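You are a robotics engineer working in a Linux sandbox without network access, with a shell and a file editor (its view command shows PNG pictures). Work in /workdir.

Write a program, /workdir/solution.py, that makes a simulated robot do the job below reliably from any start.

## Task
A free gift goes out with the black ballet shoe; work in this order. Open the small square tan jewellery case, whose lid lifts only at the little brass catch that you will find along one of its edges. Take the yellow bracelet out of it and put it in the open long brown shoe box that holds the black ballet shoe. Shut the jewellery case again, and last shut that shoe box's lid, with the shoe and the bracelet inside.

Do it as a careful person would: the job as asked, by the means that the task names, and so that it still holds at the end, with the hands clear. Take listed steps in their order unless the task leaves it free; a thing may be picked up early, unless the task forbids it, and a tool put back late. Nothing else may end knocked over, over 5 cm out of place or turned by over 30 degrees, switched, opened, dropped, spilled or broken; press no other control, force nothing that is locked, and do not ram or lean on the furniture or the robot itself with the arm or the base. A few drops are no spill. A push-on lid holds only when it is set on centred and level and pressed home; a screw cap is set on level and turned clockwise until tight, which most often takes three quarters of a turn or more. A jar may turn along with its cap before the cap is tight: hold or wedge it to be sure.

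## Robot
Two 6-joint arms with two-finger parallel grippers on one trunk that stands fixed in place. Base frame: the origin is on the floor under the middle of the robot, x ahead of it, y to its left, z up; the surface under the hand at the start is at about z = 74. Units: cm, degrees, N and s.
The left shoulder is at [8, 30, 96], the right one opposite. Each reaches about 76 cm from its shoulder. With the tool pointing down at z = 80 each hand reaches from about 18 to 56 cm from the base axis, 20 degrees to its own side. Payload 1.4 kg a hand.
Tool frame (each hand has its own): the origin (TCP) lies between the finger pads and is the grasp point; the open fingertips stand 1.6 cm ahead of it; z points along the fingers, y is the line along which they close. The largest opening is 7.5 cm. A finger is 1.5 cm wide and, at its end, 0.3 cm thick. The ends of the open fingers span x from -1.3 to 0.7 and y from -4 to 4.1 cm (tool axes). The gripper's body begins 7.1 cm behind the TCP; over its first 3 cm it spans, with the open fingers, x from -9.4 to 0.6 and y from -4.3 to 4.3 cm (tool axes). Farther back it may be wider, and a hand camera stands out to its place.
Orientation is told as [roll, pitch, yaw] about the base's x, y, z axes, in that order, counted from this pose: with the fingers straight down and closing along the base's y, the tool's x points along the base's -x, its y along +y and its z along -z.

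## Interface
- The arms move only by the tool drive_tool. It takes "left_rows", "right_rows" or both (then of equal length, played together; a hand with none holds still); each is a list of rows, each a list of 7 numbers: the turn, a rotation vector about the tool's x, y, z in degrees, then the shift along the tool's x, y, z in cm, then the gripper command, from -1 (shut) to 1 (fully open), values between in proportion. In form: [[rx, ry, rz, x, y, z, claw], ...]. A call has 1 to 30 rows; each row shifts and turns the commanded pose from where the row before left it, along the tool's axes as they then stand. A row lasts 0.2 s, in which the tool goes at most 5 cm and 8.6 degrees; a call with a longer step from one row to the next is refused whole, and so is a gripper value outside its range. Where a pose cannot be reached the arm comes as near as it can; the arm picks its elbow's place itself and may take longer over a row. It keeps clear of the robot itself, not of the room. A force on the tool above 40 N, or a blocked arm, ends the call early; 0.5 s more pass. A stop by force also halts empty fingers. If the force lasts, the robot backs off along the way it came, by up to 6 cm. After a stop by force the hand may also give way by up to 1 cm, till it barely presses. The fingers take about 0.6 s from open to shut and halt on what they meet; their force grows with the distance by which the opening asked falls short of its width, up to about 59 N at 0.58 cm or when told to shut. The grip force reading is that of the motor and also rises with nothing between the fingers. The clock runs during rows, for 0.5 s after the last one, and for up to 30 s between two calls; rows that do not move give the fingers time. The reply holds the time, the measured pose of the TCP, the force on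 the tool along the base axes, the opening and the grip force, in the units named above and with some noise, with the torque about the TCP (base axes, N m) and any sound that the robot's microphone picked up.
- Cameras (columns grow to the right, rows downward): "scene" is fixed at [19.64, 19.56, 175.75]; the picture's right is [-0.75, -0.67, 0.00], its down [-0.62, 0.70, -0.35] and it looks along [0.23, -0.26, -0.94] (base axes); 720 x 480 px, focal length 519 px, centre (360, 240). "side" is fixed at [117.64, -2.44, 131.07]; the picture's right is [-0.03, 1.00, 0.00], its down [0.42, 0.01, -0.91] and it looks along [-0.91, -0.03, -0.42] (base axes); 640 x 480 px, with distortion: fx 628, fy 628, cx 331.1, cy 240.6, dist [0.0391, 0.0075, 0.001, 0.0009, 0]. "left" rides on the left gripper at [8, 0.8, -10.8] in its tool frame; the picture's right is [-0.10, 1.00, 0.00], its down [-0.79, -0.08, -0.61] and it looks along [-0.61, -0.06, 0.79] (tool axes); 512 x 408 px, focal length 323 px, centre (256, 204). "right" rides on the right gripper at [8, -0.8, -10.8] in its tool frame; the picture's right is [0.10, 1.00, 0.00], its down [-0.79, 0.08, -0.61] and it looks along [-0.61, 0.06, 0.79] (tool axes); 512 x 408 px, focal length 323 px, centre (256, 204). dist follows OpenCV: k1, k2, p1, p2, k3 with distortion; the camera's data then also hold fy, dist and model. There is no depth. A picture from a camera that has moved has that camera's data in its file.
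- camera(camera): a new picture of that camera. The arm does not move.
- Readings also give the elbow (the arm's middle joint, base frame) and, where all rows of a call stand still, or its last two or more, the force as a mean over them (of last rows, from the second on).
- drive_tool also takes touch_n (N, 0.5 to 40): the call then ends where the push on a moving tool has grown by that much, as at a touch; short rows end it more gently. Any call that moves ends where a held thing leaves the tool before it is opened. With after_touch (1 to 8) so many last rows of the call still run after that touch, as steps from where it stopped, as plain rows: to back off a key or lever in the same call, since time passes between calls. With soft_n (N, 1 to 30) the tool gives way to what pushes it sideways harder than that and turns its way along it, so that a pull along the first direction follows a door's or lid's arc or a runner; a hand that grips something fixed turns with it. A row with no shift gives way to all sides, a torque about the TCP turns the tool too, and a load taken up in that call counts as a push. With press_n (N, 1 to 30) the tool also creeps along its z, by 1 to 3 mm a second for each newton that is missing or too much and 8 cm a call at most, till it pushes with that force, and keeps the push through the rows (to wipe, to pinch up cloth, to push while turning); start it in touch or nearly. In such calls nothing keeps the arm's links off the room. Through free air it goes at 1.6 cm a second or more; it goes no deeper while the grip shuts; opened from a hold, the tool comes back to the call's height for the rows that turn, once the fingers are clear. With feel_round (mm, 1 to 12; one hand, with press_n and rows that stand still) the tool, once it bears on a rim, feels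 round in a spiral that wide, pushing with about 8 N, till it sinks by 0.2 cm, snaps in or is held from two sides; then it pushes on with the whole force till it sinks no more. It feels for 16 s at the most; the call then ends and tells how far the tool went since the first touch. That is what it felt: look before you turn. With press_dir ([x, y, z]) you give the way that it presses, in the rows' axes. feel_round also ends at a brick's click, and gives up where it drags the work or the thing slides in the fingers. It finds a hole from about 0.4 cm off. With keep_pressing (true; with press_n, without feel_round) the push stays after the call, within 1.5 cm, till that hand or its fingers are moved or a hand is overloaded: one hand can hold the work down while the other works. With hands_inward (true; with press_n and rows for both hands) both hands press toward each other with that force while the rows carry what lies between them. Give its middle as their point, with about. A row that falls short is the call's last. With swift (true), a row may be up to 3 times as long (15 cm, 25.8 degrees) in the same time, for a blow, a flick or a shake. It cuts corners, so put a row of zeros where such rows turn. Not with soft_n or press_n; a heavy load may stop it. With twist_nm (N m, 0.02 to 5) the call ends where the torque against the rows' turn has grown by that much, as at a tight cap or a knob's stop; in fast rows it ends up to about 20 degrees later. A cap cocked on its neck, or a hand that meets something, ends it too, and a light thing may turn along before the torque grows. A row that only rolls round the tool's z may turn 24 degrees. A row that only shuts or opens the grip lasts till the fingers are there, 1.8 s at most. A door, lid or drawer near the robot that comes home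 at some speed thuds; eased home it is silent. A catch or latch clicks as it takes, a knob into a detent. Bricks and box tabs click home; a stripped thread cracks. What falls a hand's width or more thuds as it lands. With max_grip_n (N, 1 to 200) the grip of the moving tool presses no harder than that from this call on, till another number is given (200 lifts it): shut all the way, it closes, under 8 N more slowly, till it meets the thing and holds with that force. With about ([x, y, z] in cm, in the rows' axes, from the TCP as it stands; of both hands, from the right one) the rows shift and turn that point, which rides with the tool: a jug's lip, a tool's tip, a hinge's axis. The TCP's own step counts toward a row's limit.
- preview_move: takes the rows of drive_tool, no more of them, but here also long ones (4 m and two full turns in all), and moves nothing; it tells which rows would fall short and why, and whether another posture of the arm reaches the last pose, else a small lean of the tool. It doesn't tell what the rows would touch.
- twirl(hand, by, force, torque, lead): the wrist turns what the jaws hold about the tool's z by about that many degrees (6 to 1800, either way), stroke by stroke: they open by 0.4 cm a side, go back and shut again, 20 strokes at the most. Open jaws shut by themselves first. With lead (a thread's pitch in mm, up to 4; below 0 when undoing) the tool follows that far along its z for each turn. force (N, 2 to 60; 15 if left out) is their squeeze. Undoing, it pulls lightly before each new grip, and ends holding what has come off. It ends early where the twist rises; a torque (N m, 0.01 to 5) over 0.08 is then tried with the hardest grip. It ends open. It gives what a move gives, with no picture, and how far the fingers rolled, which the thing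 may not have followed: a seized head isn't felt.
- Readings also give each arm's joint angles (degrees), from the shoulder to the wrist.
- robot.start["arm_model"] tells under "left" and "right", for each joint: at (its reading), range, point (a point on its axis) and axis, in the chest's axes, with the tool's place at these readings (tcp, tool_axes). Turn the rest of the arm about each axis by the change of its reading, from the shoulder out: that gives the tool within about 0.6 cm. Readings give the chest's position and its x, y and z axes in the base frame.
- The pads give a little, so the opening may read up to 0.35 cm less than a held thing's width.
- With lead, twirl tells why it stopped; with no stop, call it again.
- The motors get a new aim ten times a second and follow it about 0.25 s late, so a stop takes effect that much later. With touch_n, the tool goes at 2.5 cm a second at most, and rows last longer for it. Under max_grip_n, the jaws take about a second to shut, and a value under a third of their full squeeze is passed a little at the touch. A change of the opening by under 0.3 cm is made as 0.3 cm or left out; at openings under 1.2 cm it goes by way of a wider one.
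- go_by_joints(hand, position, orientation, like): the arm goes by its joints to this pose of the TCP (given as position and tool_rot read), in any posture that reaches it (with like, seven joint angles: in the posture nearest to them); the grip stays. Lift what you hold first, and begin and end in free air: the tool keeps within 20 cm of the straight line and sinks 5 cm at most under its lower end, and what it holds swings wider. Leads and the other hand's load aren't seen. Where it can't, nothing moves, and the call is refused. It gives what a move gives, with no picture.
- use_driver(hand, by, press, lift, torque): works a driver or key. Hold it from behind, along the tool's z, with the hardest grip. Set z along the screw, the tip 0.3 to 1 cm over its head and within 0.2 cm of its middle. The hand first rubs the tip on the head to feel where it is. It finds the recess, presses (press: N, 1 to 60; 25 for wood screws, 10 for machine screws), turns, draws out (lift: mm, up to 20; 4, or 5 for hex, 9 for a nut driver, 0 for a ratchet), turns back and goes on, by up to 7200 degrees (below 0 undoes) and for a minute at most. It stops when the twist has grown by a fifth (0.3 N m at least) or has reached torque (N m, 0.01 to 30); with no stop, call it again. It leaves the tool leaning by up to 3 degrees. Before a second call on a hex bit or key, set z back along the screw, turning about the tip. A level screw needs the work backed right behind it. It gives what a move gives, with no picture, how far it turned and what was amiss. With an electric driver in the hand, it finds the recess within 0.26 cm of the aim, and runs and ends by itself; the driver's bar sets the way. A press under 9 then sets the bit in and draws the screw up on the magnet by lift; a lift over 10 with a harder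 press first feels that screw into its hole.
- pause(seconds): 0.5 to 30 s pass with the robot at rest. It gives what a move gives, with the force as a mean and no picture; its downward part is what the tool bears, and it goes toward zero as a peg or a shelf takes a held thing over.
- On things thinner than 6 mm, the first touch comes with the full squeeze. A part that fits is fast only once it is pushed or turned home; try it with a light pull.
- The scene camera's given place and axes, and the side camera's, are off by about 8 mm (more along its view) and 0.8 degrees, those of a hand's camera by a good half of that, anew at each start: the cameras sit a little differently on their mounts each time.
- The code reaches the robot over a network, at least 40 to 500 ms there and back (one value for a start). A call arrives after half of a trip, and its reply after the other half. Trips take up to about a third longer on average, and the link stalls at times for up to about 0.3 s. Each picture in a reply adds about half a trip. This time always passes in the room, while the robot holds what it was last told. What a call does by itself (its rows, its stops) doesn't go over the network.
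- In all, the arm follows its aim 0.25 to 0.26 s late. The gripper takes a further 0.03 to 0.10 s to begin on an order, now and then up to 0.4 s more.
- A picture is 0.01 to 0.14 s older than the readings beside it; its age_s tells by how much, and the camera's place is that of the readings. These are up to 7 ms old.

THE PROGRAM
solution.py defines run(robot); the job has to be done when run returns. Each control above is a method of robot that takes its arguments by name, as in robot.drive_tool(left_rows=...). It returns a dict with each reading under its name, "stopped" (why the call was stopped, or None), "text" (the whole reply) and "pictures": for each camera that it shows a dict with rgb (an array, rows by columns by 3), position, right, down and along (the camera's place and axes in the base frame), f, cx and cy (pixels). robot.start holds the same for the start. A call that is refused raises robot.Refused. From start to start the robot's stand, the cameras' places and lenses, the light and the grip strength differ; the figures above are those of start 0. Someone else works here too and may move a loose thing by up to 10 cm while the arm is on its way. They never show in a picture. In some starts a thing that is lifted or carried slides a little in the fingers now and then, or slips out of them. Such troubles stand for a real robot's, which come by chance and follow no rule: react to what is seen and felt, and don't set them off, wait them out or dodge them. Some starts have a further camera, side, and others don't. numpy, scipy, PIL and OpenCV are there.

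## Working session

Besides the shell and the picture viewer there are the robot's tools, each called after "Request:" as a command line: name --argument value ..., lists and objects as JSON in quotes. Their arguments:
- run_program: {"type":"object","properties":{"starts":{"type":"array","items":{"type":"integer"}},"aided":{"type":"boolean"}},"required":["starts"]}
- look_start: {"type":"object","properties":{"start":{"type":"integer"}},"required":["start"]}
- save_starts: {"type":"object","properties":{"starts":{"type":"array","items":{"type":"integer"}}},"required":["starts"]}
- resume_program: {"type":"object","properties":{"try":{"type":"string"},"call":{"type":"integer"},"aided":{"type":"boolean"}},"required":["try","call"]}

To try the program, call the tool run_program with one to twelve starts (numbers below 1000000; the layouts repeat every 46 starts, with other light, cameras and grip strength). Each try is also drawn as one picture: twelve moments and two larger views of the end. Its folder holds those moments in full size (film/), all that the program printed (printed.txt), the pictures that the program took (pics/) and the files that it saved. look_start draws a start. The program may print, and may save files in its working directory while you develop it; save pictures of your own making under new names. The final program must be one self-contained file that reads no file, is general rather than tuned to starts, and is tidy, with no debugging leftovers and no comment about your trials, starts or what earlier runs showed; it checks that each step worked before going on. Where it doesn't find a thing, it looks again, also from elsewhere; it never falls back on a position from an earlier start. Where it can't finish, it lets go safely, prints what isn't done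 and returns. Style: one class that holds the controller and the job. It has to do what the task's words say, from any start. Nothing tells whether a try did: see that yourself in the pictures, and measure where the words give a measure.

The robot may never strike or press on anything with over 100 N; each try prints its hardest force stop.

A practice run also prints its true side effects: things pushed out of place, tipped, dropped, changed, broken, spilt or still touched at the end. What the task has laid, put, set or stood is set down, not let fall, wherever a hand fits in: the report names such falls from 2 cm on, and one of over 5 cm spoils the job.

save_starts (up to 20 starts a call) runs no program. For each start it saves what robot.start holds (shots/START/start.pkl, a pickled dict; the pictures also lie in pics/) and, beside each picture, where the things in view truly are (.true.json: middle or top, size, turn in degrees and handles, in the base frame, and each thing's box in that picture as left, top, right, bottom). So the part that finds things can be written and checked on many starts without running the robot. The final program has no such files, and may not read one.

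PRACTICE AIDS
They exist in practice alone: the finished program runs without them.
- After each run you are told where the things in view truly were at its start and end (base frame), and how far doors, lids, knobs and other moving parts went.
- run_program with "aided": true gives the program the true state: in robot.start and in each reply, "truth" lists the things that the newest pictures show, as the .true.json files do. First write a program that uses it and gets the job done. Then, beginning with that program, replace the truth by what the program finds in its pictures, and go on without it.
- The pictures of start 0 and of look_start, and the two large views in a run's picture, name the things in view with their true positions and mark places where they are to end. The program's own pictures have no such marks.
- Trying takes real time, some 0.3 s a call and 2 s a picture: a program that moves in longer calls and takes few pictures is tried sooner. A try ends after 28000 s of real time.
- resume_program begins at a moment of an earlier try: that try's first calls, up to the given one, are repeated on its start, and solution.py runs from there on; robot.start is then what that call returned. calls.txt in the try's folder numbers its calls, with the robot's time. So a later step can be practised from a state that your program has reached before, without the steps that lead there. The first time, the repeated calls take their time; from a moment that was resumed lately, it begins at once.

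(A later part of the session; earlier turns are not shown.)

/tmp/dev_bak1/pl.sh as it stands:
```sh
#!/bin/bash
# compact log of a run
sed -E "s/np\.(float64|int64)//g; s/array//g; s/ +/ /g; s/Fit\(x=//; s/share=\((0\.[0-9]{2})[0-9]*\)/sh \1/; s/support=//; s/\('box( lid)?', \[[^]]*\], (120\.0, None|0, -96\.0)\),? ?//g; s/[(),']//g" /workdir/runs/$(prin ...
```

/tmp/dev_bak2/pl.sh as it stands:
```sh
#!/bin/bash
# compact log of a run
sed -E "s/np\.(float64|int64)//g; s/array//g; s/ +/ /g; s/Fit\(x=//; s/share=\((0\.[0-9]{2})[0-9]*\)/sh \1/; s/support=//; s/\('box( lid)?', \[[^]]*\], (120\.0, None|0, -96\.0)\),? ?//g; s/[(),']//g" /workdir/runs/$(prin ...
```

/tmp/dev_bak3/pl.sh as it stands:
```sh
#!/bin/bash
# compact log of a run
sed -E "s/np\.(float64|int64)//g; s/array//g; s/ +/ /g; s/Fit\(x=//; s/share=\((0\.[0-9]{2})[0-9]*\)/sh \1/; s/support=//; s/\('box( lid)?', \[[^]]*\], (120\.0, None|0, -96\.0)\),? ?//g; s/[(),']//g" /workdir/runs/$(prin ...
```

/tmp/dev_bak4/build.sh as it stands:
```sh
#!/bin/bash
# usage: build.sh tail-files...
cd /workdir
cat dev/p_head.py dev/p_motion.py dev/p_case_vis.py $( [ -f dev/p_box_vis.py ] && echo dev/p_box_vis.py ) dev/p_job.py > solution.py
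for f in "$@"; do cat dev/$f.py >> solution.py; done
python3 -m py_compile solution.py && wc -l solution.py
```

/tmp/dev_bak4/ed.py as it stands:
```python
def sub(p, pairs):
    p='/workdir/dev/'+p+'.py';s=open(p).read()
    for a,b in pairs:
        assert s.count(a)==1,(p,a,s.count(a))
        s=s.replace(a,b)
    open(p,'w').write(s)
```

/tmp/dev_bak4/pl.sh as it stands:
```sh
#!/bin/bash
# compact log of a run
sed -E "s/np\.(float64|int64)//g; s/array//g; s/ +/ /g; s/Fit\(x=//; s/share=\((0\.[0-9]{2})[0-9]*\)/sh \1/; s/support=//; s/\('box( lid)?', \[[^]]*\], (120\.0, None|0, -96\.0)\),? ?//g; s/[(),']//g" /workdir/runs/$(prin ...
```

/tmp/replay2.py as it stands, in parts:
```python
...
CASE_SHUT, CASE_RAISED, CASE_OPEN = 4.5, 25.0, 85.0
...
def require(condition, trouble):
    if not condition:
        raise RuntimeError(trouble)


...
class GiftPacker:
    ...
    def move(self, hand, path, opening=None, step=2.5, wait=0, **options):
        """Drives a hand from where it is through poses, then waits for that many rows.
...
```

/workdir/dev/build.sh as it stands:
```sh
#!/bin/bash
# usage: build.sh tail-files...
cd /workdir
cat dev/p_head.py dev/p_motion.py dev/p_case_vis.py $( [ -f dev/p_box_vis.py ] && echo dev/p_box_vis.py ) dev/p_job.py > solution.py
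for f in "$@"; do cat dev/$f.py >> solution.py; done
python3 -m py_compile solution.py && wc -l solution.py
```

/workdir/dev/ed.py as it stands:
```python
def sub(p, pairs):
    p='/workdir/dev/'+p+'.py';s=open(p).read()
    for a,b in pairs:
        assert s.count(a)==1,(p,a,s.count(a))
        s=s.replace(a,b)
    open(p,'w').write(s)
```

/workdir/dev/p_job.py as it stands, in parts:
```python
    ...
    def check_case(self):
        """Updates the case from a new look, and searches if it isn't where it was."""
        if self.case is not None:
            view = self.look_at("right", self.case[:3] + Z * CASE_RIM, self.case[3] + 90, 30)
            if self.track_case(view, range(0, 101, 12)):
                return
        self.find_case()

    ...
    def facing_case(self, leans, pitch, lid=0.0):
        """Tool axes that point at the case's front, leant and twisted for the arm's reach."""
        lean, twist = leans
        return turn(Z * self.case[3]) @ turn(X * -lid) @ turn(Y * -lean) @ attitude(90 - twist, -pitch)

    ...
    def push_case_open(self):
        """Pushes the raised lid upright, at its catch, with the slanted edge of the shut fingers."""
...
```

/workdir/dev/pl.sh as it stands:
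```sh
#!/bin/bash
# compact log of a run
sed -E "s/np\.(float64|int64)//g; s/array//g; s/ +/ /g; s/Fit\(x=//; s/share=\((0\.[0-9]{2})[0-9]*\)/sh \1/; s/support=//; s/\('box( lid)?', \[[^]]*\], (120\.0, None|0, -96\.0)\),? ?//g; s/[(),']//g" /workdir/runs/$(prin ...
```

```bash
cd /workdir/dev; rm -rf /tmp/dev_bak5; mkdir /tmp/dev_bak5; cp p_*.py /tmp/dev_bak5/
python3 - <<'E'
from ed import sub
sub('p_job',[('''        """Pushes the raised lid upright, at its catch, with the slanted edge of the shut fingers."""
        def touch(leans, angle, offset=(0, 0, 0)):
            axes = self.facing_case(leans, 55)
''','''        """Pushes the raised lid on, at its catch, with the slanted edge of the shut fingers.

        The stroke is short, so that the light case can't go far if it slides instead. The fingers
        lie as flat as the camera's room over the table allows, so that they push upward.
        """
        def touch(leans, angle, offset=(0, 0, 0)):
            axes = self.facing_case(leans, np.clip(lid + 20, 55, 68))
'''),
('''touch(leans, 98), touch(leans, 97, [0, -5, 3])]

        lid = self.case[4]
''','''touch(leans, last), touch(leans, last, [0, -5, 3])]

        lid, last = self.case[4], min(self.case[4] + 22, 98)
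'''),
('''np.arange(lid, 99, 3.0)], step=0.7)
        self.move("right", [touch(leans, 97, [0, -5, 3])])
''','''np.linspace(lid, last, 8)], step=0.7)
        self.move("right", [touch(leans, last, [0, -5, 3])])
'''),
('''        if self.case[4] < CASE_OPEN:
            self.push_case_open()
            self.check_case()
        require(self.case[4] >= CASE_OPEN, "the jewellery case isn't wide open")
''','''        while self.case[4] < CASE_OPEN:
            expected = min(self.case[4] + 5, CASE_OPEN)
            self.push_case_open()
            self.check_case()
            require(self.case[4] >= expected, "the lid didn't give way")
''')])
E
./build.sh p_dev; sed -n '/def push_case_open/,/moving the bracelet/p' p_job.py; grep -h "jewel.*lid\|case lid" ../runs/02[23]_*/*.txt | head -5; ls ../runs | tail -20
```

```text
1362 solution.py
    def push_case_open(self):
        """Pushes the raised lid on, at its catch, with the slanted edge of the shut fingers.

        The stroke is short, so that the light case can't go far if it slides instead. The fingers
        lie as flat as the camera's room over the table allows, so that they push upward.
        """
        def touch(leans, angle, offset=(0, 0, 0)):
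            axes = self.facing_case(leans, np.clip(lid + 20, 55, 68))
            edge = swung([0, -CASE_HALF, CASE_RIM], CASE_HINGE, angle)
            return placed(self.case, edge + offset) - axes @ [-1.5, 0, 0], axes

        def poses(leans):
            return [touch(leans, lid, [0, -5, 3]), touch(leans, last), touch(leans, last, [0, -5, 3])]

        lid, last = self.case[4], min(self.case[4] + 22, 98)
        leans = self.choose("right", least_first(range(0, 41, 5), range(0, 51, 10)), poses, "open the jewellery case")
        self.grip("right", 200)
        self.travel("right", *touch(leans, lid, [0, -5, 3]))
        self.move("right", [touch(leans, lid, [0, -2, -0.7])])
        self.move("right", [touch(leans, angle) for angle in np.linspace(lid, last, 8)], step=0.7)
        self.move("right", [touch(leans, last, [0, -5, 3])])

    def open_case(self):
        self.check_case()
        if self.case[4] < CASE_RAISED:
            self.lift_by_catch()
            self.check_case()
            require(self.case[4] >= CASE_RAISED, "the lid didn't come up with the catch")
        while self.case[4] < CASE_OPEN:
            expected = min(self.case[4] + 5, CASE_OPEN)
            self.push_case_open()
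            self.check_case()
            require(self.case[4] >= expected, "the lid didn't give way")

    # ---------------------------------------------------------------- moving the bracelet
 VIEW 1 #1 scene [('case lid', [53.0, -15.1, 78.0], -0.0, None), ('box lid', [46.0, 11.4, 90.6], 120.0, None), ('box', [46.1, 21.3, 79.1], 0, -96.0), ('case', [53.0, -15.0, 75.4], 0, 0.0)]
 VIEW 2 #4 left [('case lid', [53.0, -15.1, 78.0], -0.0, None), ('box lid', [46.0, 11.4, 90.6], 120.0, None), ('case', [53.0, -15.0, 75.4], 0, 0.0), ('box', [46.1, 21.3, 79.1], 0, -96.0)]
 VIEW 3 #5 scene [('case lid', [53.0, -15.1, 78.0], -0.0, None), ('box lid', [46.0, 11.4, 90.6], 120.0, None), ('case', [53.0, -15.0, 75.4], 0, 0.0), ('box', [46.1, 21.3, 79.1], 0, -96.0)]
 VIEW 4 #7 right [('case lid', [53.0, -15.1, 78.0], -0.0, None), ('box lid', [46.0, 11.4, 90.6], 120.0, None), ('case', [53.0, -15.0, 75.4], 0, 0.0), ('box', [46.1, 21.3, 79.1], 0, -96.0)]
 VIEW 5 #10 right [('case lid', [53.0, -15.1, 78.0], -0.0, None), ('box lid', [46.0, 11.4, 90.6], 120.0, None), ('case', [53.0, -15.0, 75.4], 0, 0.0), ('box', [46.1, 21.3, 79.1], 0, -96.0)]
023_start129
023_start130
023_start131
023_start132
023_start133
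023_start134
023_start135
023_start136
023_start137
023_start138
024_start138
025_start138
026_start138
027_start125
027_start138
028_start138
029_start125
029_start130
029_start138
030_start138
```

Request:
run_program --starts '[138,125,130,122,131,133]' --aided true

```text
start 138: the program ran to its end; ended at 199 s after 115 calls; force stops 0; side effects: none; picture: runs/031_start138/film.png
truly, at the start (base frame, cm): jewelry case lid middle [53.0, -25.1, 78.0], turned to -0.0 degrees (shut 0.0, open 100.0); long shoe box top [46.9, 11.2, 74.3], turned -96.0 degrees; long shoe box lid middle [46.0, 1.4, 90.6], turned to 120.0 degrees (shut 0.0, open 150.0); slide sandal middle [49.9, 25.4, 87.5], turned -91.0 degrees; jewelry case middle [53.0, -25.0, 75.4], turned 0.0 degrees; narrow shoe box lid middle [52.3, 25.6, 84.2], turned to -0.0 degrees (shut 0.0, open 150.0); narrow shoe box middle [52.3, 24.9, 79.1], turned -93.0 degrees; sneaker middle [54.3, 39.9, 92.8], turned -87.0 degrees; long shoe box middle [46.1, 11.3, 79.1], turned -96.0 degrees; ballet shoe middle [46.9, 10.9, 77.4], turned -90.0 degrees; small carton lid middle [55.8, 43.2, 86.8], turned to -0.0 degrees (shut 0.0, open 150.0); small carton middle [55.8, 44.0, 80.3], turned -89.0 degrees; UV shoe sanitizer start key middle [69.4, -52.0, 79.6], slid to -0.0 (shut 0.0, open 0.5)
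truly, at the end (base frame, cm): jewelry case lid middle [53.0, -24.7, 78.0], turned to -0.0 degrees (shut 0.0, open 100.0); long shoe box lid middle [47.0, 11.9, 84.3], turned to -0.0 degrees (shut 0.0, open 150.0); jewelry case middle [53.0, -24.7, 75.4], turned 2.0 degrees; slide sandal middle [49.9, 25.4, 87.5], turned -91.0 degrees; long shoe box middle [46.1, 11.3, 79.1], turned -95.0 degrees; narrow shoe box lid middle [52.3, 25.6, 84.2], turned to -0.0 degrees (shut 0.0, open 150.0); ballet shoe middle [46.9, 10.9, 77.4], turned -90.0 degrees; UV shoe sanitizer start key middle [69.4, -52.0, 79.6], slid to -0.0 (shut 0.0, open 0.5); narrow shoe box middle [52.3, 24.9, 79.1], turned -93.0 degrees; sneaker middle [54.3, 39.9, 92.8], turned -87.0 degrees; UV shoe sanitizer middle [88.2, -46.0, 81.7], turned -90.0 degrees; worn shoe box lid middle [78.0, 0.2, 84.2], turned to -0.0 degrees (shut 0.0, open 150.0); jewelled sandal middle [79.2, 2.5, 86.7], turned -96.0 degrees; small carton lid middle [55.8, 43.2, 86.8], turned to -0.0 degrees (shut 0.0, open 150.0); worn shoe box middle [78.8, 2.4, 79.1], turned -96.0 degrees; UV shoe sanitizer lid middle [91.8, -46.0, 90.4], turned to -0.0 degrees (shut 0.0, open 105.0)
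truly, parts that move: jewelry case lid turns from 0 (shut) to 100 (open) degrees: -0 at the start, -0 to 99.2 on the way, -0 at the end; long shoe box lid turns from 0 (shut) to 150 (open) degrees: 120 at the start, -0 to 120.1 on the way, -0 at the end; narrow shoe box lid turns from 0 (shut) to 150 (open) degrees: -0 at the start, -0 to -0 on the way, -0 at the end; small carton lid turns from 0 (shut) to 150 (open) degrees: -0 at the start, -0 to -0 on the way, -0 at the end; UV shoe sanitizer start key slides from 0 (shut) to 5 (open) mm: -0 at the start, -0 to -0 on the way, -0 at the end; worn shoe box lid turns from 0 (shut) to 150 (open) degrees: -0 at the start, -0 to -0 on the way, -0 at the end; UV shoe sanitizer lid turns from 0 (shut) to 105 (open) degrees: -0 at the start, -0 to -0 on the way, -0 at the end
Done: the bracelet is in the shoe box, and both lids are shut.

start 125: the program ran to its end; ended at 231 s after 122 calls; force stops 0; side effects: none; picture: runs/031_start125/film.png
truly, at the start (base frame, cm): jewelry case lid middle [53.0, -15.1, 78.0], turned to -0.0 degrees (shut 0.0, open 100.0); long shoe box top [46.9, 21.2, 74.3], turned -96.0 degrees; long shoe box lid middle [46.0, 11.4, 90.6], turned to 120.0 degrees (shut 0.0, open 150.0); slide sandal middle [49.9, 35.4, 87.5], turned -91.0 degrees; narrow shoe box lid middle [52.3, 35.6, 84.2], turned to -0.0 degrees (shut 0.0, open 150.0); long shoe box middle [46.1, 21.3, 79.1], turned -96.0 degrees; ballet shoe middle [46.9, 20.9, 77.4], turned -90.0 degrees; narrow shoe box middle [52.3, 34.9, 79.1], turned -93.0 degrees; jewelry case middle [53.0, -15.0, 75.4], turned 0.0 degrees; sneaker middle [54.3, 49.9, 92.8], turned -87.0 degrees; small carton lid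 middle [55.8, 53.2, 86.8], turned to -0.0 degrees (shut 0.0, open 150.0); small carton middle [55.8, 54.0, 80.3], turned -89.0 degrees; jewelled sandal middle [79.2, 12.5, 86.7], turned -96.0 degrees; worn shoe box lid middle [78.0, 10.2, 84.2], turned to -0.0 degrees (shut 0.0, open 150.0); worn shoe box middle [78.8, 12.4, 79.1], turned -96.0 degrees
truly, at the end (base frame, cm): jewelry case lid middle [53.9, -14.6, 78.0], turned to -0.0 degrees (shut 0.0, open 100.0); long shoe box lid middle [47.0, 21.9, 84.3], turned to -0.0 degrees (shut 0.0, open 150.0); jewelry case middle [53.9, -14.5, 75.4], turned 2.0 degrees; slide sandal middle [49.9, 35.4, 87.5], turned -91.0 degrees; long shoe box middle [46.1, 21.3, 79.1], turned -95.0 degrees; narrow shoe box lid middle [52.3, 35.6, 84.2], turned to -0.0 degrees (shut 0.0, open 150.0); ballet shoe middle [46.9, 20.9, 77.4], turned -90.0 degrees; narrow shoe box middle [52.3, 34.9, 79.1], turned -93.0 degrees; sneaker middle [54.3, 49.9, 92.8], turned -87.0 degrees; UV shoe sanitizer middle [88.2, -36.0, 81.7], turned -90.0 degrees; worn shoe box lid middle [78.0, 10.2, 84.2], turned to -0.0 degrees (shut 0.0, open 150.0); small carton lid middle [55.8, 53.2, 86.8], turned to -0.0 degrees (shut 0.0, open 150.0); jewelled sandal middle [79.2, 12.5, 86.7], turned -96.0 degrees; UV shoe sanitizer lid middle [91.8, -36.0, 90.4], turned to -0.0 degrees (shut 0.0, open 105.0)
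truly, parts that move: jewelry case lid turns from 0 (shut) to 100 (open) degrees: -0 at the start, -0 to 96 on the way, -0 at the end; long shoe box lid turns from 0 (shut) to 150 (open) degrees: 120 at the start, -0 to 120.1 on the way, -0 at the end; narrow shoe box lid turns from 0 (shut) to 150 (open) degrees: -0 at the start, -0 to -0 on the way, -0 at the end; small carton lid turns from 0 (shut) to 150 (open) degrees: -0 at the start, -0 to -0 on the way, -0 at the end; worn shoe box lid turns from 0 (shut) to 150 (open) degrees: -0 at the start, -0 to -0 on the way, -0 at the end; UV shoe sanitizer lid turns from 0 (shut) to 105 (open) degrees: -0 at the start, -0 to -0 on the way, -0 at the end; UV shoe sanitizer start key slides from 0 (shut) to 5 (open) mm: -0 at the start, -0 to -0 on the way, -0 at the end
Done: the bracelet is in the shoe box, and both lids are shut.

start 130: the program ran to its end; ended at 216 s after 124 calls; force stops 0; side effects: none; picture: runs/031_start130/film.png
truly, at the start (base frame, cm): jewelry case lid middle [53.0, -20.1, 78.0], turned to -0.0 degrees (shut 0.0, open 100.0); long shoe box top [46.9, 16.2, 74.3], turned -96.0 degrees; long shoe box lid middle [46.0, 6.4, 90.6], turned to 120.0 degrees (shut 0.0, open 150.0); slide sandal middle [49.9, 30.4, 87.5], turned -91.0 degrees; narrow shoe box lid middle [52.3, 30.6, 84.2], turned to -0.0 degrees (shut 0.0, open 150.0); narrow shoe box middle [52.3, 29.9, 79.1], turned -93.0 degrees; long shoe box middle [46.1, 16.3, 79.1], turned -96.0 degrees; ballet shoe middle [46.9, 15.9, 77.4], turned -90.0 degrees; jewelry case middle [53.0, -20.0, 75.4], turned 0.0 degrees; sneaker middle [54.3, 44.9, 92.8], turned -87.0 degrees; small carton lid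 middle [55.8, 48.2, 86.8], turned to -0.0 degrees (shut 0.0, open 150.0); small carton middle [55.8, 49.0, 80.3], turned -89.0 degrees; ballet shoe middle [62.0, 57.6, 90.9], turned -88.0 degrees; UV shoe sanitizer start key middle [69.4, -47.0, 79.6], slid to -0.0 (shut 0.0, open 0.5); jewelled sandal middle [79.2, 7.5, 86.7], turned -96.0 degrees
truly, at the end (base frame, cm): jewelry case lid middle [53.1, -19.8, 78.0], turned to -0.0 degrees (shut 0.0, open 100.0); long shoe box lid middle [47.0, 16.9, 84.3], turned to -0.0 degrees (shut 0.0, open 150.0); jewelry case middle [53.1, -19.7, 75.4], turned 1.0 degrees; slide sandal middle [49.9, 30.4, 87.5], turned -91.0 degrees; long shoe box middle [46.1, 16.3, 79.1], turned -95.0 degrees; narrow shoe box lid middle [52.3, 30.6, 84.2], turned to -0.0 degrees (shut 0.0, open 150.0); ballet shoe middle [46.9, 15.9, 77.4], turned -90.0 degrees; UV shoe sanitizer start key middle [69.4, -47.0, 79.6], slid to -0.0 (shut 0.0, open 0.5); narrow shoe box middle [52.3, 29.9, 79.1], turned -93.0 degrees; sneaker middle [54.3, 44.9, 92.8], turned -87.0 degrees; wash dish middle [85.0, -22.0, 76.3], turned -90.0 degrees; UV shoe sanitizer middle [88.2, -41.0, 81.7], turned -90.0 degrees; worn shoe box lid middle [78.0, 5.2, 84.2], turned to -0.0 degrees (shut 0.0, open 150.0); small carton lid middle [55.8, 48.2, 86.8], turned to -0.0 degrees (shut 0.0, open 150.0); jewelled sandal middle [79.2, 7.5, 86.7], turned -96.0 degrees; UV shoe sanitizer lid middle [91.8, -41.0, 90.4], turned to -0.0 degrees (shut 0.0, open 105.0)
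truly, parts that move: jewelry case lid turns from 0 (shut) to 100 (open) degrees: -0 at the start, -0 to 86.8 on the way, -0 at the end; long shoe box lid turns from 0 (shut) to 150 (open) degrees: 120 at the start, -0 to 120.1 on the way, -0 at the end; narrow shoe box lid turns from 0 (shut) to 150 (open) degrees: -0 at the start, -0 to -0 on the way, -0 at the end; small carton lid turns from 0 (shut) to 150 (open) degrees: -0 at the start, -0 to -0 on the way, -0 at the end; UV shoe sanitizer start key slides from 0 (shut) to 5 (open) mm: -0 at the start, -0 to -0 on the way, -0 at the end; worn shoe box lid turns from 0 (shut) to 150 (open) degrees: -0 at the start, -0 to -0 on the way, -0 at the end; UV shoe sanitizer lid turns from 0 (shut) to 105 (open) degrees: -0 at the start, -0 to -0 on the way, -0 at the end; tall shoe box lid turns from 0 (shut) to 150 (open) degrees: -0 at the start, -0 to -0 on the way, -0 at the end
Done: the bracelet is in the shoe box, and both lids are shut.

start 122: the program ran to its end; ended at 236 s after 121 calls; force stops 0; side effects: none; picture: runs/031_start122/film.png
truly, at the start (base frame, cm): jewelry case lid middle [53.0, -15.1, 78.0], turned to -0.0 degrees (shut 0.0, open 100.0); long shoe box top [46.9, 21.2, 74.3], turned -96.0 degrees; long shoe box lid middle [46.0, 11.4, 90.6], turned to 120.0 degrees (shut 0.0, open 150.0); slide sandal middle [49.9, 35.4, 87.5], turned -91.0 degrees; narrow shoe box lid middle [52.3, 35.6, 84.2], turned to -0.0 degrees (shut 0.0, open 150.0); long shoe box middle [46.1, 21.3, 79.1], turned -96.0 degrees; ballet shoe middle [46.9, 20.9, 77.4], turned -90.0 degrees; narrow shoe box middle [52.3, 34.9, 79.1], turned -93.0 degrees; jewelry case middle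 [53.0, -15.0, 75.4], turned 0.0 degrees; sneaker middle [54.3, 49.9, 92.8], turned -87.0 degrees; small carton lid middle [55.8, 53.2, 86.8], turned to -0.0 degrees (shut 0.0, open 150.0); small carton middle [55.8, 54.0, 80.3], turned -89.0 degrees; UV shoe sanitizer start key middle [69.4, -42.0, 79.6], slid to -0.0 (shut 0.0, open 0.5); ballet shoe middle [62.0, 62.6, 90.9], turned -88.0 degrees; jewelled sandal middle [79.2, 12.5, 86.7], turned -96.0 degrees; worn shoe box lid middle [78.0, 10.2, 84.2], turned to -0.0 degrees (shut 0.0, open 150.0)
truly, at the end (base frame, cm): jewelry case lid middle [52.9, -15.5, 78.0], turned to -0.0 degrees (shut 0.0, open 100.0); long shoe box top [46.9, 21.2, 74.3], turned -95.0 degrees; long shoe box lid middle [47.0, 21.9, 84.3], turned to -0.0 degrees (shut 0.0, open 150.0); jewelry case middle [52.9, -15.4, 75.4], turned 0.0 degrees; UV shoe sanitizer start key middle [69.4, -42.0, 79.6], slid to -0.0 (shut 0.0, open 0.5); slide sandal middle [49.9, 35.4, 87.5], turned -91.0 degrees; long shoe box middle [46.1, 21.3, 79.1], turned -95.0 degrees; narrow shoe box lid middle [52.3, 35.6, 84.2], turned to -0.0 degrees (shut 0.0, open 150.0); ballet shoe middle [46.9, 20.9, 77.4], turned -90.0 degrees; narrow shoe box middle [52.3, 34.9, 79.1], turned -93.0 degrees; wash dish middle [85.0, -17.0, 76.3], turned -90.0 degrees; UV shoe sanitizer middle [88.2, -36.0, 81.7], turned -90.0 degrees; sneaker middle [54.3, 49.9, 92.8], turned -87.0 degrees; UV shoe sanitizer lid middle [91.8, -36.0, 90.4], turned to -0.0 degrees (shut 0.0, open 105.0); worn shoe box lid middle [78.0, 10.2, 84.2], turned to -0.0 degrees (shut 0.0, open 150.0); small carton lid middle [55.8, 53.2, 86.8], turned to -0.0 degrees (shut 0.0, open 150.0)
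truly, parts that move: jewelry case lid turns from 0 (shut) to 100 (open) degrees: -0 at the start, -0 to 99.9 on the way, -0 at the end; long shoe box lid turns from 0 (shut) to 150 (open) degrees: 120 at the start, -0 to 120.1 on the way, -0 at the end; narrow shoe box lid turns from 0 (shut) to 150 (open) degrees: -0 at the start, -0 to -0 on the way, -0 at the end; small carton lid turns from 0 (shut) to 150 (open) degrees: -0 at the start, -0 to -0 on the way, -0 at the end; UV shoe sanitizer start key slides from 0 (shut) to 5 (open) mm: -0 at the start, -0 to -0 on the way, -0 at the end; worn shoe box lid turns from 0 (shut) to 150 (open) degrees: -0 at the start, -0 to -0 on the way, -0 at the end; UV shoe sanitizer lid turns from 0 (shut) to 105 (open) degrees: -0 at the start, -0 to -0 on the way, -0 at the end
Done: the bracelet is in the shoe box, and both lids are shut.

start 131: the program ran to its end; ended at 241 s after 114 calls; force stops 0; side effects: none; picture: runs/031_start131/film.png
truly, at the start (base frame, cm): jewelry case lid middle [53.0, -20.1, 78.0], turned to -0.0 degrees (shut 0.0, open 100.0); long shoe box top [46.9, 16.2, 74.3], turned -96.0 degrees; long shoe box lid middle [46.0, 6.4, 90.6], turned to 120.0 degrees (shut 0.0, open 150.0); slide sandal middle [49.9, 30.4, 87.5], turned -91.0 degrees; narrow shoe box lid middle [52.3, 30.6, 84.2], turned to -0.0 degrees (shut 0.0, open 150.0); narrow shoe box middle [52.3, 29.9, 79.1], turned -93.0 degrees; long shoe box middle [46.1, 16.3, 79.1], turned -96.0 degrees; ballet shoe middle [46.9, 15.9, 77.4], turned -90.0 degrees; jewelry case middle [53.0, -20.0, 75.4], turned 0.0 degrees; sneaker middle [54.3, 44.9, 92.8], turned -87.0 degrees; small carton lid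 middle [55.8, 48.2, 86.8], turned to -0.0 degrees (shut 0.0, open 150.0); small carton middle [55.8, 49.0, 80.3], turned -89.0 degrees; UV shoe sanitizer start key middle [69.4, -47.0, 79.6], slid to -0.0 (shut 0.0, open 0.5); jewelled sandal middle [79.2, 7.5, 86.7], turned -96.0 degrees
truly, at the end (base frame, cm): jewelry case lid middle [53.1, -20.2, 78.0], turned to -0.0 degrees (shut 0.0, open 100.0); long shoe box lid middle [47.0, 16.9, 84.3], turned to -0.0 degrees (shut 0.0, open 150.0); jewelry case middle [53.1, -20.2, 75.4], turned 1.0 degrees; slide sandal middle [49.9, 30.4, 87.5], turned -91.0 degrees; long shoe box middle [46.1, 16.3, 79.1], turned -95.0 degrees; UV shoe sanitizer start key middle [69.4, -47.0, 79.6], slid to -0.0 (shut 0.0, open 0.5); ballet shoe middle [46.9, 15.9, 77.4], turned -90.0 degrees; narrow shoe box lid middle [52.3, 30.6, 84.2], turned to -0.0 degrees (shut 0.0, open 150.0); narrow shoe box middle [52.3, 29.9, 79.1], turned -93.0 degrees; wash dish middle [85.0, -22.0, 76.3], turned -90.0 degrees; sneaker middle [54.3, 44.9, 92.8], turned -87.0 degrees; UV shoe sanitizer middle [88.2, -41.0, 81.7], turned -90.0 degrees; worn shoe box lid middle [78.0, 5.2, 84.2], turned to -0.0 degrees (shut 0.0, open 150.0); small carton lid middle [55.8, 48.2, 86.8], turned to -0.0 degrees (shut 0.0, open 150.0); UV shoe sanitizer lid middle [91.8, -41.0, 90.4], turned to -0.0 degrees (shut 0.0, open 105.0); jewelled sandal middle [79.2, 7.5, 86.7], turned -96.0 degrees
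truly, parts that move: jewelry case lid turns from 0 (shut) to 100 (open) degrees: -0 at the start, -0 to 91.9 on the way, -0 at the end; long shoe box lid turns from 0 (shut) to 150 (open) degrees: 120 at the start, -0 to 120.1 on the way, -0 at the end; narrow shoe box lid turns from 0 (shut) to 150 (open) degrees: -0 at the start, -0 to -0 on the way, -0 at the end; small carton lid turns from 0 (shut) to 150 (open) degrees: -0 at the start, -0 to -0 on the way, -0 at the end; UV shoe sanitizer start key slides from 0 (shut) to 5 (open) mm: -0 at the start, -0 to -0 on the way, -0 at the end; UV shoe sanitizer lid turns from 0 (shut) to 105 (open) degrees: -0 at the start, -0 to -0 on the way, -0 at the end; worn shoe box lid turns from 0 (shut) to 150 (open) degrees: -0 at the start, -0 to -0 on the way, -0 at the end
Done: the bracelet is in the shoe box, and both lids are shut.

start 133: the program ran to its end; ended at 206 s after 128 calls; force stops 0; side effects: none; picture: runs/031_start133/film.png
truly, at the start (base frame, cm): jewelry case lid middle [53.0, -20.1, 78.0], turned to -0.0 degrees (shut 0.0, open 100.0); long shoe box top [46.9, 16.2, 74.3], turned -96.0 degrees; long shoe box lid middle [46.0, 6.4, 90.6], turned to 120.0 degrees (shut 0.0, open 150.0); slide sandal middle [49.9, 30.4, 87.5], turned -91.0 degrees; narrow shoe box lid middle [52.3, 30.6, 84.2], turned to -0.0 degrees (shut 0.0, open 150.0); narrow shoe box middle [52.3, 29.9, 79.1], turned -93.0 degrees; long shoe box middle [46.1, 16.3, 79.1], turned -96.0 degrees; ballet shoe middle [46.9, 15.9, 77.4], turned -90.0 degrees; jewelry case middle [53.0, -20.0, 75.4], turned 0.0 degrees; sneaker middle [54.3, 44.9, 92.8], turned -87.0 degrees; small carton lid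 middle [55.8, 48.2, 86.8], turned to -0.0 degrees (shut 0.0, open 150.0); small carton middle [55.8, 49.0, 80.3], turned -89.0 degrees; UV shoe sanitizer start key middle [69.4, -47.0, 79.6], slid to -0.0 (shut 0.0, open 0.5); jewelled sandal middle [79.2, 7.5, 86.7], turned -96.0 degrees
truly, at the end (base frame, cm): jewelry case lid middle [52.9, -19.8, 78.0], turned to -0.0 degrees (shut 0.0, open 100.0); long shoe box top [46.9, 16.2, 74.3], turned -96.0 degrees; long shoe box lid middle [47.0, 16.9, 84.3], turned to -0.0 degrees (shut 0.0, open 150.0); jewelry case middle [52.9, -19.8, 75.4], turned 0.0 degrees; slide sandal middle [49.9, 30.4, 87.5], turned -91.0 degrees; long shoe box middle [46.1, 16.3, 79.1], turned -96.0 degrees; ballet shoe middle [46.9, 15.9, 77.4], turned -90.0 degrees; narrow shoe box lid middle [52.3, 30.6, 84.2], turned to -0.0 degrees (shut 0.0, open 150.0); wash dish middle [85.0, -22.0, 76.3], turned -90.0 degrees; narrow shoe box middle [52.3, 29.9, 79.1], turned -93.0 degrees; UV shoe sanitizer middle [88.2, -41.0, 81.7], turned -90.0 degrees; sneaker middle [54.3, 44.9, 92.8], turned -87.0 degrees; UV shoe sanitizer lid middle [91.8, -41.0, 90.4], turned to -0.0 degrees (shut 0.0, open 105.0); worn shoe box lid middle [78.0, 5.2, 84.2], turned to -0.0 degrees (shut 0.0, open 150.0); small carton lid middle [55.8, 48.2, 86.8], turned to -0.0 degrees (shut 0.0, open 150.0); jewelled sandal middle [79.2, 7.5, 86.7], turned -96.0 degrees
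truly, parts that move: jewelry case lid turns from 0 (shut) to 100 (open) degrees: -0 at the start, -0 to 91.3 on the way, -0 at the end; long shoe box lid turns from 0 (shut) to 150 (open) degrees: 120 at the start, -0 to 120.1 on the way, -0 at the end; narrow shoe box lid turns from 0 (shut) to 150 (open) degrees: -0 at the start, -0 to -0 on the way, -0 at the end; small carton lid turns from 0 (shut) to 150 (open) degrees: -0 at the start, -0 to -0 on the way, -0 at the end; UV shoe sanitizer start key slides from 0 (shut) to 5 (open) mm: -0 at the start, -0 to -0 on the way, -0 at the end; UV shoe sanitizer lid turns from 0 (shut) to 105 (open) degrees: -0 at the start, -0 to -0 on the way, -0 at the end; worn shoe box lid turns from 0 (shut) to 150 (open) degrees: -0 at the start, -0 to -0 on the way, -0 at the end
Done: the bracelet is in the shoe box, and both lids are shut.
```

```bash
cd /workdir; for s in 138 125 130 122 131 133; do echo "-- $s"; dev/pl.sh 31 $s | awk '/== pick_bracelet/{exit} /== (lift_by|push_case)/{print} /VIEW.*right/{v=$0} /track_case/{print v}' | sed -E 's/box( lid)? \[[^]]*\] [-0-9.]+ [-0-9.None]+//g' | cut -c1-140| tail -n +4; done
```

```text
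-- 138
 VIEW 7 #20 right [case lid [52.9 -21.6 81.7] 55.7 None bracelet [53.0 -24.7 74.9] 0 -88.0 case [53.0 -24.7 75.4] 0 2.0 ]
== push_case_open
 VIEW 8 #27 right [case lid [52.8 -19.5 82.0] 79.1 None bracelet [53.0 -24.7 74.9] 0 -88.0 case [53.0 -24.7 75.4] 0 2.0 ]
== push_case_open
 VIEW 9 #34 right [case lid [52.8 -17.7 81.6] 99.1 None bracelet [53.0 -24.6 74.9] 0 -88.0 case [53.0 -24.6 75.4] 0 2.0 ]
 VIEW 10 #36 right [case lid [52.8 -17.7 81.6] 99.1 None bracelet [53.0 -24.6 74.9] 0 -88.0 case [53.0 -24.6 75.4] 0 2.0 ]
-- 125
 VIEW 7 #19 right [case lid [53.0 -13.0 81.0] 40.4 None bracelet [53.0 -15.0 74.9] 0 -89.0 case [53.0 -14.9 75.4] 0 1.0 ]
== push_case_open
 VIEW 8 #26 right [case lid [53.0 -11.6 81.7] 58.1 None bracelet [53.0 -14.9 74.9] 0 -89.0 case [53.0 -14.9 75.4] 0 1.0 ]
== push_case_open
 VIEW 9 #33 right [case lid [52.9 -9.4 82.0] 82.0 None bracelet [53.0 -14.9 74.9] 0 -89.0 case [53.0 -14.9 75.4] 0 1.0 ]
== push_case_open
 VIEW 10 #40 right [case lid [52.9 -8.2 81.7] 95.9 None bracelet [53.0 -14.9 74.9] 0 -89.0 case [53.0 -14.9 75.4] 0 1.0 ]
 VIEW 11 #42 right [case lid [52.9 -8.2 81.7] 95.9 None bracelet [53.0 -14.9 74.9] 0 -89.0 case [53.0 -14.9 75.4] 0 1.0 ]
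-- 130
 VIEW 7 #23 right [case lid [53.2 -17.6 81.2] 45.4 None bracelet [53.2 -19.9 74.9] 0 -89.0 case [53.3 -19.9 75.4] 0 1.0 ]
== push_case_open
 VIEW 8 #30 right [case lid [53.2 -15.9 81.9] 64.5 None bracelet [53.3 -19.9 74.9] 0 -89.0 case [53.3 -19.8 75.4] 0 1.0 ]
== push_case_open
 VIEW 9 #37 right [case lid [53.2 -14.1 82.0] 84.6 None bracelet [53.3 -19.8 74.9] 0 -89.0 case [53.3 -19.8 75.4] 0 1.0 ]
 VIEW 10 #39 right [case lid [53.2 -14.1 82.0] 84.6 None bracelet [53.3 -19.8 74.9] 0 -89.0 case [53.3 -19.8 75.4] 0 1.0 ]
-- 122
 VIEW 7 #22 right [case lid [53.0 -13.0 81.3] 47.2 None bracelet [53.0 -15.4 74.9] 0 -90.0 case [53.0 -15.4 75.4] 0 0.0 ]
== push_case_open
 VIEW 8 #29 right [case lid [53.0 -10.6 82.0] 74.0 None bracelet [53.0 -15.4 74.9] 0 -89.0 case [53.0 -15.4 75.4] 0 1.0 ]
== push_case_open
 VIEW 9 #36 right [case lid [53.0 -8.3 81.6] 99.9 None bracelet [53.0 -15.3 74.9] 0 -90.0 case [53.0 -15.3 75.4] 0 0.0 ]
 VIEW 10 #38 right [case lid [53.0 -8.3 81.6] 99.9 None bracelet [53.0 -15.3 74.9] 0 -90.0 case [53.0 -15.3 75.4] 0 0.0 ]
-- 131
 VIEW 7 #20 right [case lid [53.1 -17.6 81.4] 48.8 None bracelet [53.1 -20.2 74.9] 0 -89.0 case [53.1 -20.2 75.4] 0 1.0 ]
== push_case_open
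 VIEW 8 #27 right [case lid [53.0 -15.7 82.0] 70.5 None bracelet [53.1 -20.2 74.9] 0 -89.0 case [53.1 -20.2 75.4] 0 1.0 ]
== push_case_open
 VIEW 9 #34 right [case lid [53.0 -13.8 81.8] 91.8 None bracelet [53.1 -20.2 74.9] 0 -89.0 case [53.1 -20.2 75.4] 0 1.0 ]
 VIEW 10 #36 right [case lid [53.0 -13.8 81.8] 91.8 None bracelet [53.1 -20.2 74.9] 0 -89.0 case [53.1 -20.2 75.4] 0 1.0 ]
-- 133
 VIEW 7 #22 right [case lid [52.9 -17.3 81.3] 47.6 None bracelet [52.9 -19.8 74.9] 0 -90.0 case [52.9 -19.8 75.4] 0 0.0 ]
== push_case_open
 VIEW 8 #29 right [case lid [52.9 -15.6 81.9] 67.8 None bracelet [52.9 -19.8 74.9] 0 -90.0 case [52.9 -19.8 75.4] 0 0.0 ]
== push_case_open
 VIEW 9 #36 right [case lid [52.8 -13.5 81.8] 91.2 None bracelet [52.9 -19.8 74.9] 0 -90.0 case [52.9 -19.8 75.4] 0 0.0 ]
 VIEW 10 #38 right [case lid [52.8 -13.5 81.8] 91.2 None bracelet [52.9 -19.8 74.9] 0 -90.0 case [52.9 -19.8 75.4] 0 0.0 ]
```

```bash
cd /workdir; dev/pl.sh 31 125 | awk '/== pick_bracelet/{p=1} p' | grep -v "fit_case\|fit_box" | sed -E 's/box( lid)? \[[^]]*\] [-0-9.]+ [-0-9.None]+//g' | cut -c1-170 | head -120
```

```text
== pick_bracelet
 -> choose -40 15
 #47 t93.6 r [ 48.1 -14.6 90.8] err [0.1 0.2 0.4] 0.6 F [-7. -4. -1.] w 5.0 0.0 
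 #49 arrive r x2 [ 47.75 -14.97 90.27] err [-0.23 -0.12 -0.11] w 5.0
 VIEW 15 #50 right [case lid [52.9 -8.2 81.7] 95.9 None bracelet [53.0 -14.9 74.9] 0 -89.0 case [53.0 -14.9 75.4] 0 1.0 ]
 -> search_ring [ 53.09 -15.25 74.77]
 -> fit_ring [ 53.16 -15.34 74.94] [[ 1.  0.  0.07] [ 0.  1.  -0.02] [-0.07 0.02 1. ]] 0.9027777777777778
 #51 arrive r x1 [ 49.77 -16.1 82.91] err [0.19 0.21 0.09] w 5.0
 VIEW 16 #52 right [case lid [52.9 -8.2 81.7] 95.9 None bracelet [53.0 -14.9 74.9] 0 -89.0 case [53.0 -14.9 75.4] 0 1.0 ]
 -> search_ring [ 53.01 -15.19 74.94]
 -> fit_ring [ 53.21 -15.29 74.83] [[ 1.  0.  0.07] [ 0.  1.  -0.02] [-0.07 0.02 1. ]] 0.8888888888888888
 #53 arrive r x1 [ 50.32 -16.89 79.36] err [-0. -0.04 0.03] w 5.0
 VIEW 17 #54 right [case lid [52.9 -8.2 81.7] 95.9 None bracelet [53.0 -14.9 74.9] 0 -89.0 case [53.0 -14.9 75.4] 0 1.0 ]
 -> search_ring [ 53.33 -14.87 74.83]
 -> fit_ring [ 53.28 -15.21 74.78] [[ 1.  0.  0.06] [ 0.  1.  -0.03] [-0.06 0.03 1. ]] 0.7076923076923077
 #55 arrive r x1 [ 50.47 -16.83 78.91] err [ 0.02 -0.01 -0.08] w 2.66
 #59 arrive r x4 [ 50.72 -17.09 77.31] err [-0.05 -0.01 -0.13] w 2.66
 #60 t105.9 r [ 51. -17.2 76.3] err [-0. 0.1 0.1] 0.2 F [-5. -1. 1.] w 2.66 0.0 
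 #61 t107.8 PRESS r [ 51.2 -17.1 76. ] err [ 0.2 0.1 -0.3] 0.5 F [-1. 0. 5.] w 2.66 0.2 
 #62 t110.9 r [ 51.3 -17.2 76. ] err [ 0.1 -0.1 0. ] 0.1 F [2. 2. 4.] w 0.96 32.7 
 #63 t113.1 r [ 49.8 -16.8 79.8] err [-0.3 -0.3 -0.9] 1.3 F [ 2. 0. -4.] w 0.93 32.8 
 #64 t115.0 r [ 48.1 -14.6 90.4] err [0. 0.2 0.1] 0.1 F [10. 4. 1.] w 0.93 32.7 
== hand_over
 VIEW 18 #65 right [case lid [52.9 -8.1 81.7] 96.0 None bracelet [50.2 -12.3 89.4] 0 -90.0 case [53.1 -14.8 75.4] 0 1.0 ]
 -> fit_ring [ 50.13 -12.55 89.54] [[ 1.  0.  0.04] [ 0.  1.  -0.1 ] [-0.04 0.1  0.99]] 0.6440677966101694
 -> measure_held [0.03 2.86 0.93] [[-0.73 0.59 -0.35] [ 0.64 0.76 -0.04] [ 0.24 -0.26 -0.94]]
 -> choose 5 -45 30
 #66 t119.3 l [ 37.9 11.1 106.2] err [-0.2 0.1 0.3] 0.2 F [ 6. -1. 4.] w 5.99 0.1 
 VIEW 19 #67 left [case lid [52.9 -8.1 81.7] 96.0 None bracelet [50.2 -12.3 89.4] 0 -90.0 case [53.1 -14.8 75.4] 0 1.0 ]
 #68 t124.4 r [ 43.1 0.1 101.7] err [-0.2 -0.3 -0.2] 0.5 F [6. 3. 2.] w 0.93 33.1 
 VIEW 20 #69 right [case lid [52.9 -8.1 81.7] 96.0 None bracelet [42.4 3.6 102.2] 39 -32.0 case [53.1 -14.8 75.4] 0 1.0]
 -> fit_ring [ 42.08 2.7  102.08] [[ 0.39 -0.83 -0.4 ] [ 0.73 0.54 -0.41] [ 0.56 -0.13 0.82]] 0.5517241379310345
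 -> measure_held [0.27 2.77 0.6 ] [[-0.72 0.65 -0.26] [ 0.64 0.76 0.11] [ 0.27 -0.09 -0.96]]
 VIEW 21 #70 left [case lid [52.9 -8.1 81.7] 96.0 None bracelet [42.4 3.6 102.2] 39 -32.0 case [53.1 -14.8 75.4] 0 1.0]
 -> fit_offered_ring [ 41.94 3.56 103.01] [[ 0.36 -0.85 -0.39] [ 0.7  0.53 -0.48] [ 0.61 -0.1  0.78]] 0.8690476190476191
 #71 arrive l x1 [ 39.48 8.44 104.47] err [ 0.1 0.12 -0.2 ] w 5.99
 #72 arrive l x1 [ 40.63 5.74 103.55] err [ 0.02 -0.02 -0.16] w 5.99
 #73 t132.0 l [ 40.8 5.6 103.7] err [ 0.2 -0.1 0.2] 0.6 F [-1. 1. -1.] w 0.63 51.9 
 #74 t133.7 r [ 43.1 0.1 101.6] err [-0. 0. 0.] 0.0 F [3. 1. 0.] w 2.63 0.1 
 #75 t134.8 r [ 41.2 -1.9 104.4] err [0.4 0.2 0.3] 1.0 F [ 2. 3. -1.] w 2.63 0.1 
 #76 t136.6 r [ 41.2 -12. 104.3] err [-0. -0.1 -0.1] 0.5 F [4. 1. 2.] w 2.63 0.2 
 #77 t137.7 l [ 40.6 5.6 106.7] err [-0.2 0. 0. ] 0.1 F [-0. 1. -3.] w 0.63 51.4 
 #78 t139.6 l [ 40.7 19.5 106.5] err [ 0.1 -0.1 -0.2] 0.5 F [-5. -4. -3.] w 0.63 51.9 
== set_down
 -> choose 25
 #79 t143.4 l [ 54.5 20.9 101.9] err [0.1 0.1 0.4] 0.8 F [ 1. -1. 1.] w 0.63 52.3 
 VIEW 22 #80 left [case lid [52.9 -8.1 81.7] 96.0 None bracelet [55.5 20.6 99.3] 79 -11.0 case [53.1 -14.8 75.4] 0 1.0]
 -> track_box True
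 #81 arrive l x1 [54.07 18.98 91. ] err [-0.03 0.1 -0.1 ] w 0.63
 VIEW 23 #82 left [case lid [52.9 -8.1 81.7] 96.0 None bracelet [55.1 18.7 88.4] 79 -12.0 case [53.1 -14.8 75.4] 0 1.0]
 -> track_box True
 #83 arrive l x1 [53.99 18.79 91.3 ] err [-0.08 0.06 -0.17] w 0.63
 #85 arrive l x2 [53.95 17.82 85.9 ] err [-0.02 0.04 -0.15] w 0.63
 VIEW 24 #86 left [case lid [52.9 -8.1 81.7] 96.0 None bracelet [54.9 17.4 83.3] 79 -11.0 case [53.1 -14.8 75.4] 0 1.0]
 -> track_box True
 #88 arrive l x2 [53.91 17.95 86.33] err [ 0.1 -0.02 0.19] w 0.63
 #89 t155.0 l [53.8 17. 81.4] err [ 0.1 -0. 0.3] 0.4 F [-2. 1. 2.] w 0.63 52.1 
 #90 t157.1 PRESS l [54.1 16.9 80.1] err [ 0.2 -0.1 -1.2] 0.7 F [-1. 0. 3.] w 0.63 51.8 
 #91 t159.2 l [54.1 17. 80.2] err [0. 0.1 0.1] 0.0 F [ 0. -0. 0.] w 1.92 0.0 
 #92 t160.8 l [53.6 17.4 82.5] err [-0.2 -0. -0.7] 0.4 F [-0. -0. -4.] w 1.92 0.1 
 #93 t162.5 l [54. 19.1 93. ] err [ 0.1 -0. -0. ] 0.2 F [ 0. -0. -3.] w 1.92 0.1 
== bracelet_in_box
== check_box
 -> choose 0 10 0
 #94 t166.0 l [ 32.9 23.3 105.4] err [-0.1 0. 0.2] 0.2 F [ 4. -1. 1.] w 7.47 0.1 
 VIEW 25 #95 left [case lid [52.9 -8.1 81.7] 96.0 None bracelet [55.0 17.4 77.2] 61 -9.0   case [53.1 -14.8 75.4] 0 1.0]
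 -> track_box True
 VIEW 26 #96 left [case lid [52.9 -8.1 81.7] 96.0 None bracelet [55.0 17.4 77.2] 61 -9.0   case [53.1 -14.8 75.4] 0 1.0]
 -> shows_gold True
 -> bracelet_in_box True
== shut_case
== check_case
 -> choose 10 0 0
 #97 t171.8 r [ 50.3 -20.9 92.4] err [-0.4 0.2 -0.1] 0.5 F [-6. -3. -2.] w 7.51 0.0 
 VIEW 27 #98 right [case lid [52.9 -8.1 81.7] 96.0 None bracelet [55.0 17.4 77.2] 61 -9.0  case [53.1 -14.8 75.4] 0 1.0 ]
 -> track_case True
== push_shut
 -> choose 20
 #99 t175.4 r [ 50.3 -20.9 92.4] err [ 0. -0. 0.] 0.2 F [-6. -2. -1.] w 0.0 40.6 
 #100 t180.1 r [ 53.2 -10.3 91.9] err [ 0.3 -0.2 0. ] 0.3 F [-10. -3. -2.] w 0.0 40.8 
 VIEW 28 #101 right [case lid [52.9 -8.1 81.7] 96.0 None bracelet [55.0 17.4 77.2] 61 -9.0  case [53.1 -14.8 75.4] 0 1.0 ]
 -> track_case True
 #102 t183.1 r [52.7 -4.3 86.1] err [-0.1 0.1 0.2] 0.3 F [-6. -2. 1.] w 0.0 41.0 
 TEXT [heard: thud]
 #104 t192.3 r [ 52.6 -18.4 80. ] err [-0. 0. 0.5] 0.4 F [-2. 1. 5.] w 0.0 40.9 
 #105 t194.7 PRESS r [ 53.3 -18. 79.8] err [ 0.7 0.4 -0.1] 2.8 F [-2. -1. 12.] w 0.0 40.9 
 #106 t196.4 r [ 52. -18.2 88.8] err [-0.7 0.2 -3. ] 3.5 F [-6. -1. -3.] w 0.0 40.7 
== check_case
 -> choose 10 0 0
 #107 t200.8 r [ 50.7 -20.9 92.7] err [ 0. -0.1 -0. ] 0.4 F [9. 2. 1.] w 7.51 0.1 
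 VIEW 29 #108 right [case lid [53.9 -14.6 78.0] -0.0 None bracelet [55.0 17.4 77.2] 61 -9.0  case [53.9 -14.5 75.4] 0 2.0 ]
 -> track_case True
== shut_box
 -> choose 0 10 0
 #109 t202.6 l [ 33.4 23.2 104.6] err [ 0.1 -0. -0.1] 0.0 F [0. 0. 2.] w 7.47 0.0 
 VIEW 30 #110 left [case lid [53.9 -14.6 78.0] -0.0 None bracelet [55.0 17.4 77.2] 61 -9.0  case [53.9 -14.5 75.4] 0 2.0 ]
 -> shows_shoe True
== check_box
 -> choose 0 10 0
 #111 t203.8 l [ 33.3 23.3 104.7] err [-0.1 0. -0.1] 0.5 F [-2. 1. -2.] w 7.47 0.1 
 VIEW 31 #112 left [case lid [53.9 -14.6 78.0] -0.0 None bracelet [55.0 17.4 77.2] 61 -9.0  case [53.9 -14.5 75.4] 0 2.0 ]
 -> track_box True
== push_shut
 -> choose 10
 #113 t207.4 l [ 33.3 23.4 104.8] err [0. 0.1 0.1] 0.2 F [ 2. -1. 1.] w 0.0 43.7 
 #114 t210.1 l [ 43. 9.8 100.2] err [ 0. -0. 0.1] 0.5 F [-9. 5. -4.] w 0.0 43.9 
 VIEW 32 #115 left [case lid [53.9 -14.6 78.0] -0.0 None bracelet [55.0 17.4 77.2] 61 -9.0  case [53.9 -14.5 75.4] 0 2.0 ]
 -> track_box True
 #116 t213.4 l [42.2 3.9 94.2] err [ 0.1 -0.2 0.2] 0.5 F [ 5. -2. 1.] w 0.0 43.6 
 TEXT [heard: thud]
 #118 t224.9 l [44.4 26.1 86.2] err [ 0.1 -0.1 0.7] 1.3 F [3. 2. 8.] w 0.0 44.2 
 #119 t227.2 PRESS l [44.4 26.1 86.1] err [ 0. -0. -0.] 0.2 F [2. 0. 7.] w 0.0 43.7 
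 #120 t228.9 l [44.2 26. 96.5] err [-0.1 -0.2 -1.3] 0.8 F [-2. 1. -3.] w 0.0 44.5 
 -> choose 0 10 0
 #121 t230.7 l [ 33.1 23. 105.3] err [0.1 0. 0.5] 0.5 F [ 6. -1. 3.] w 7.51 0.0 
 VIEW 33 #122 left [case lid [53.9 -14.6 78.0] -0.0 None  case [53.9 -14.5 75.4] 0 2.0 ]
 -> shows_shoe False
Done: the bracelet is in the shoe box and both lids are shut.
```

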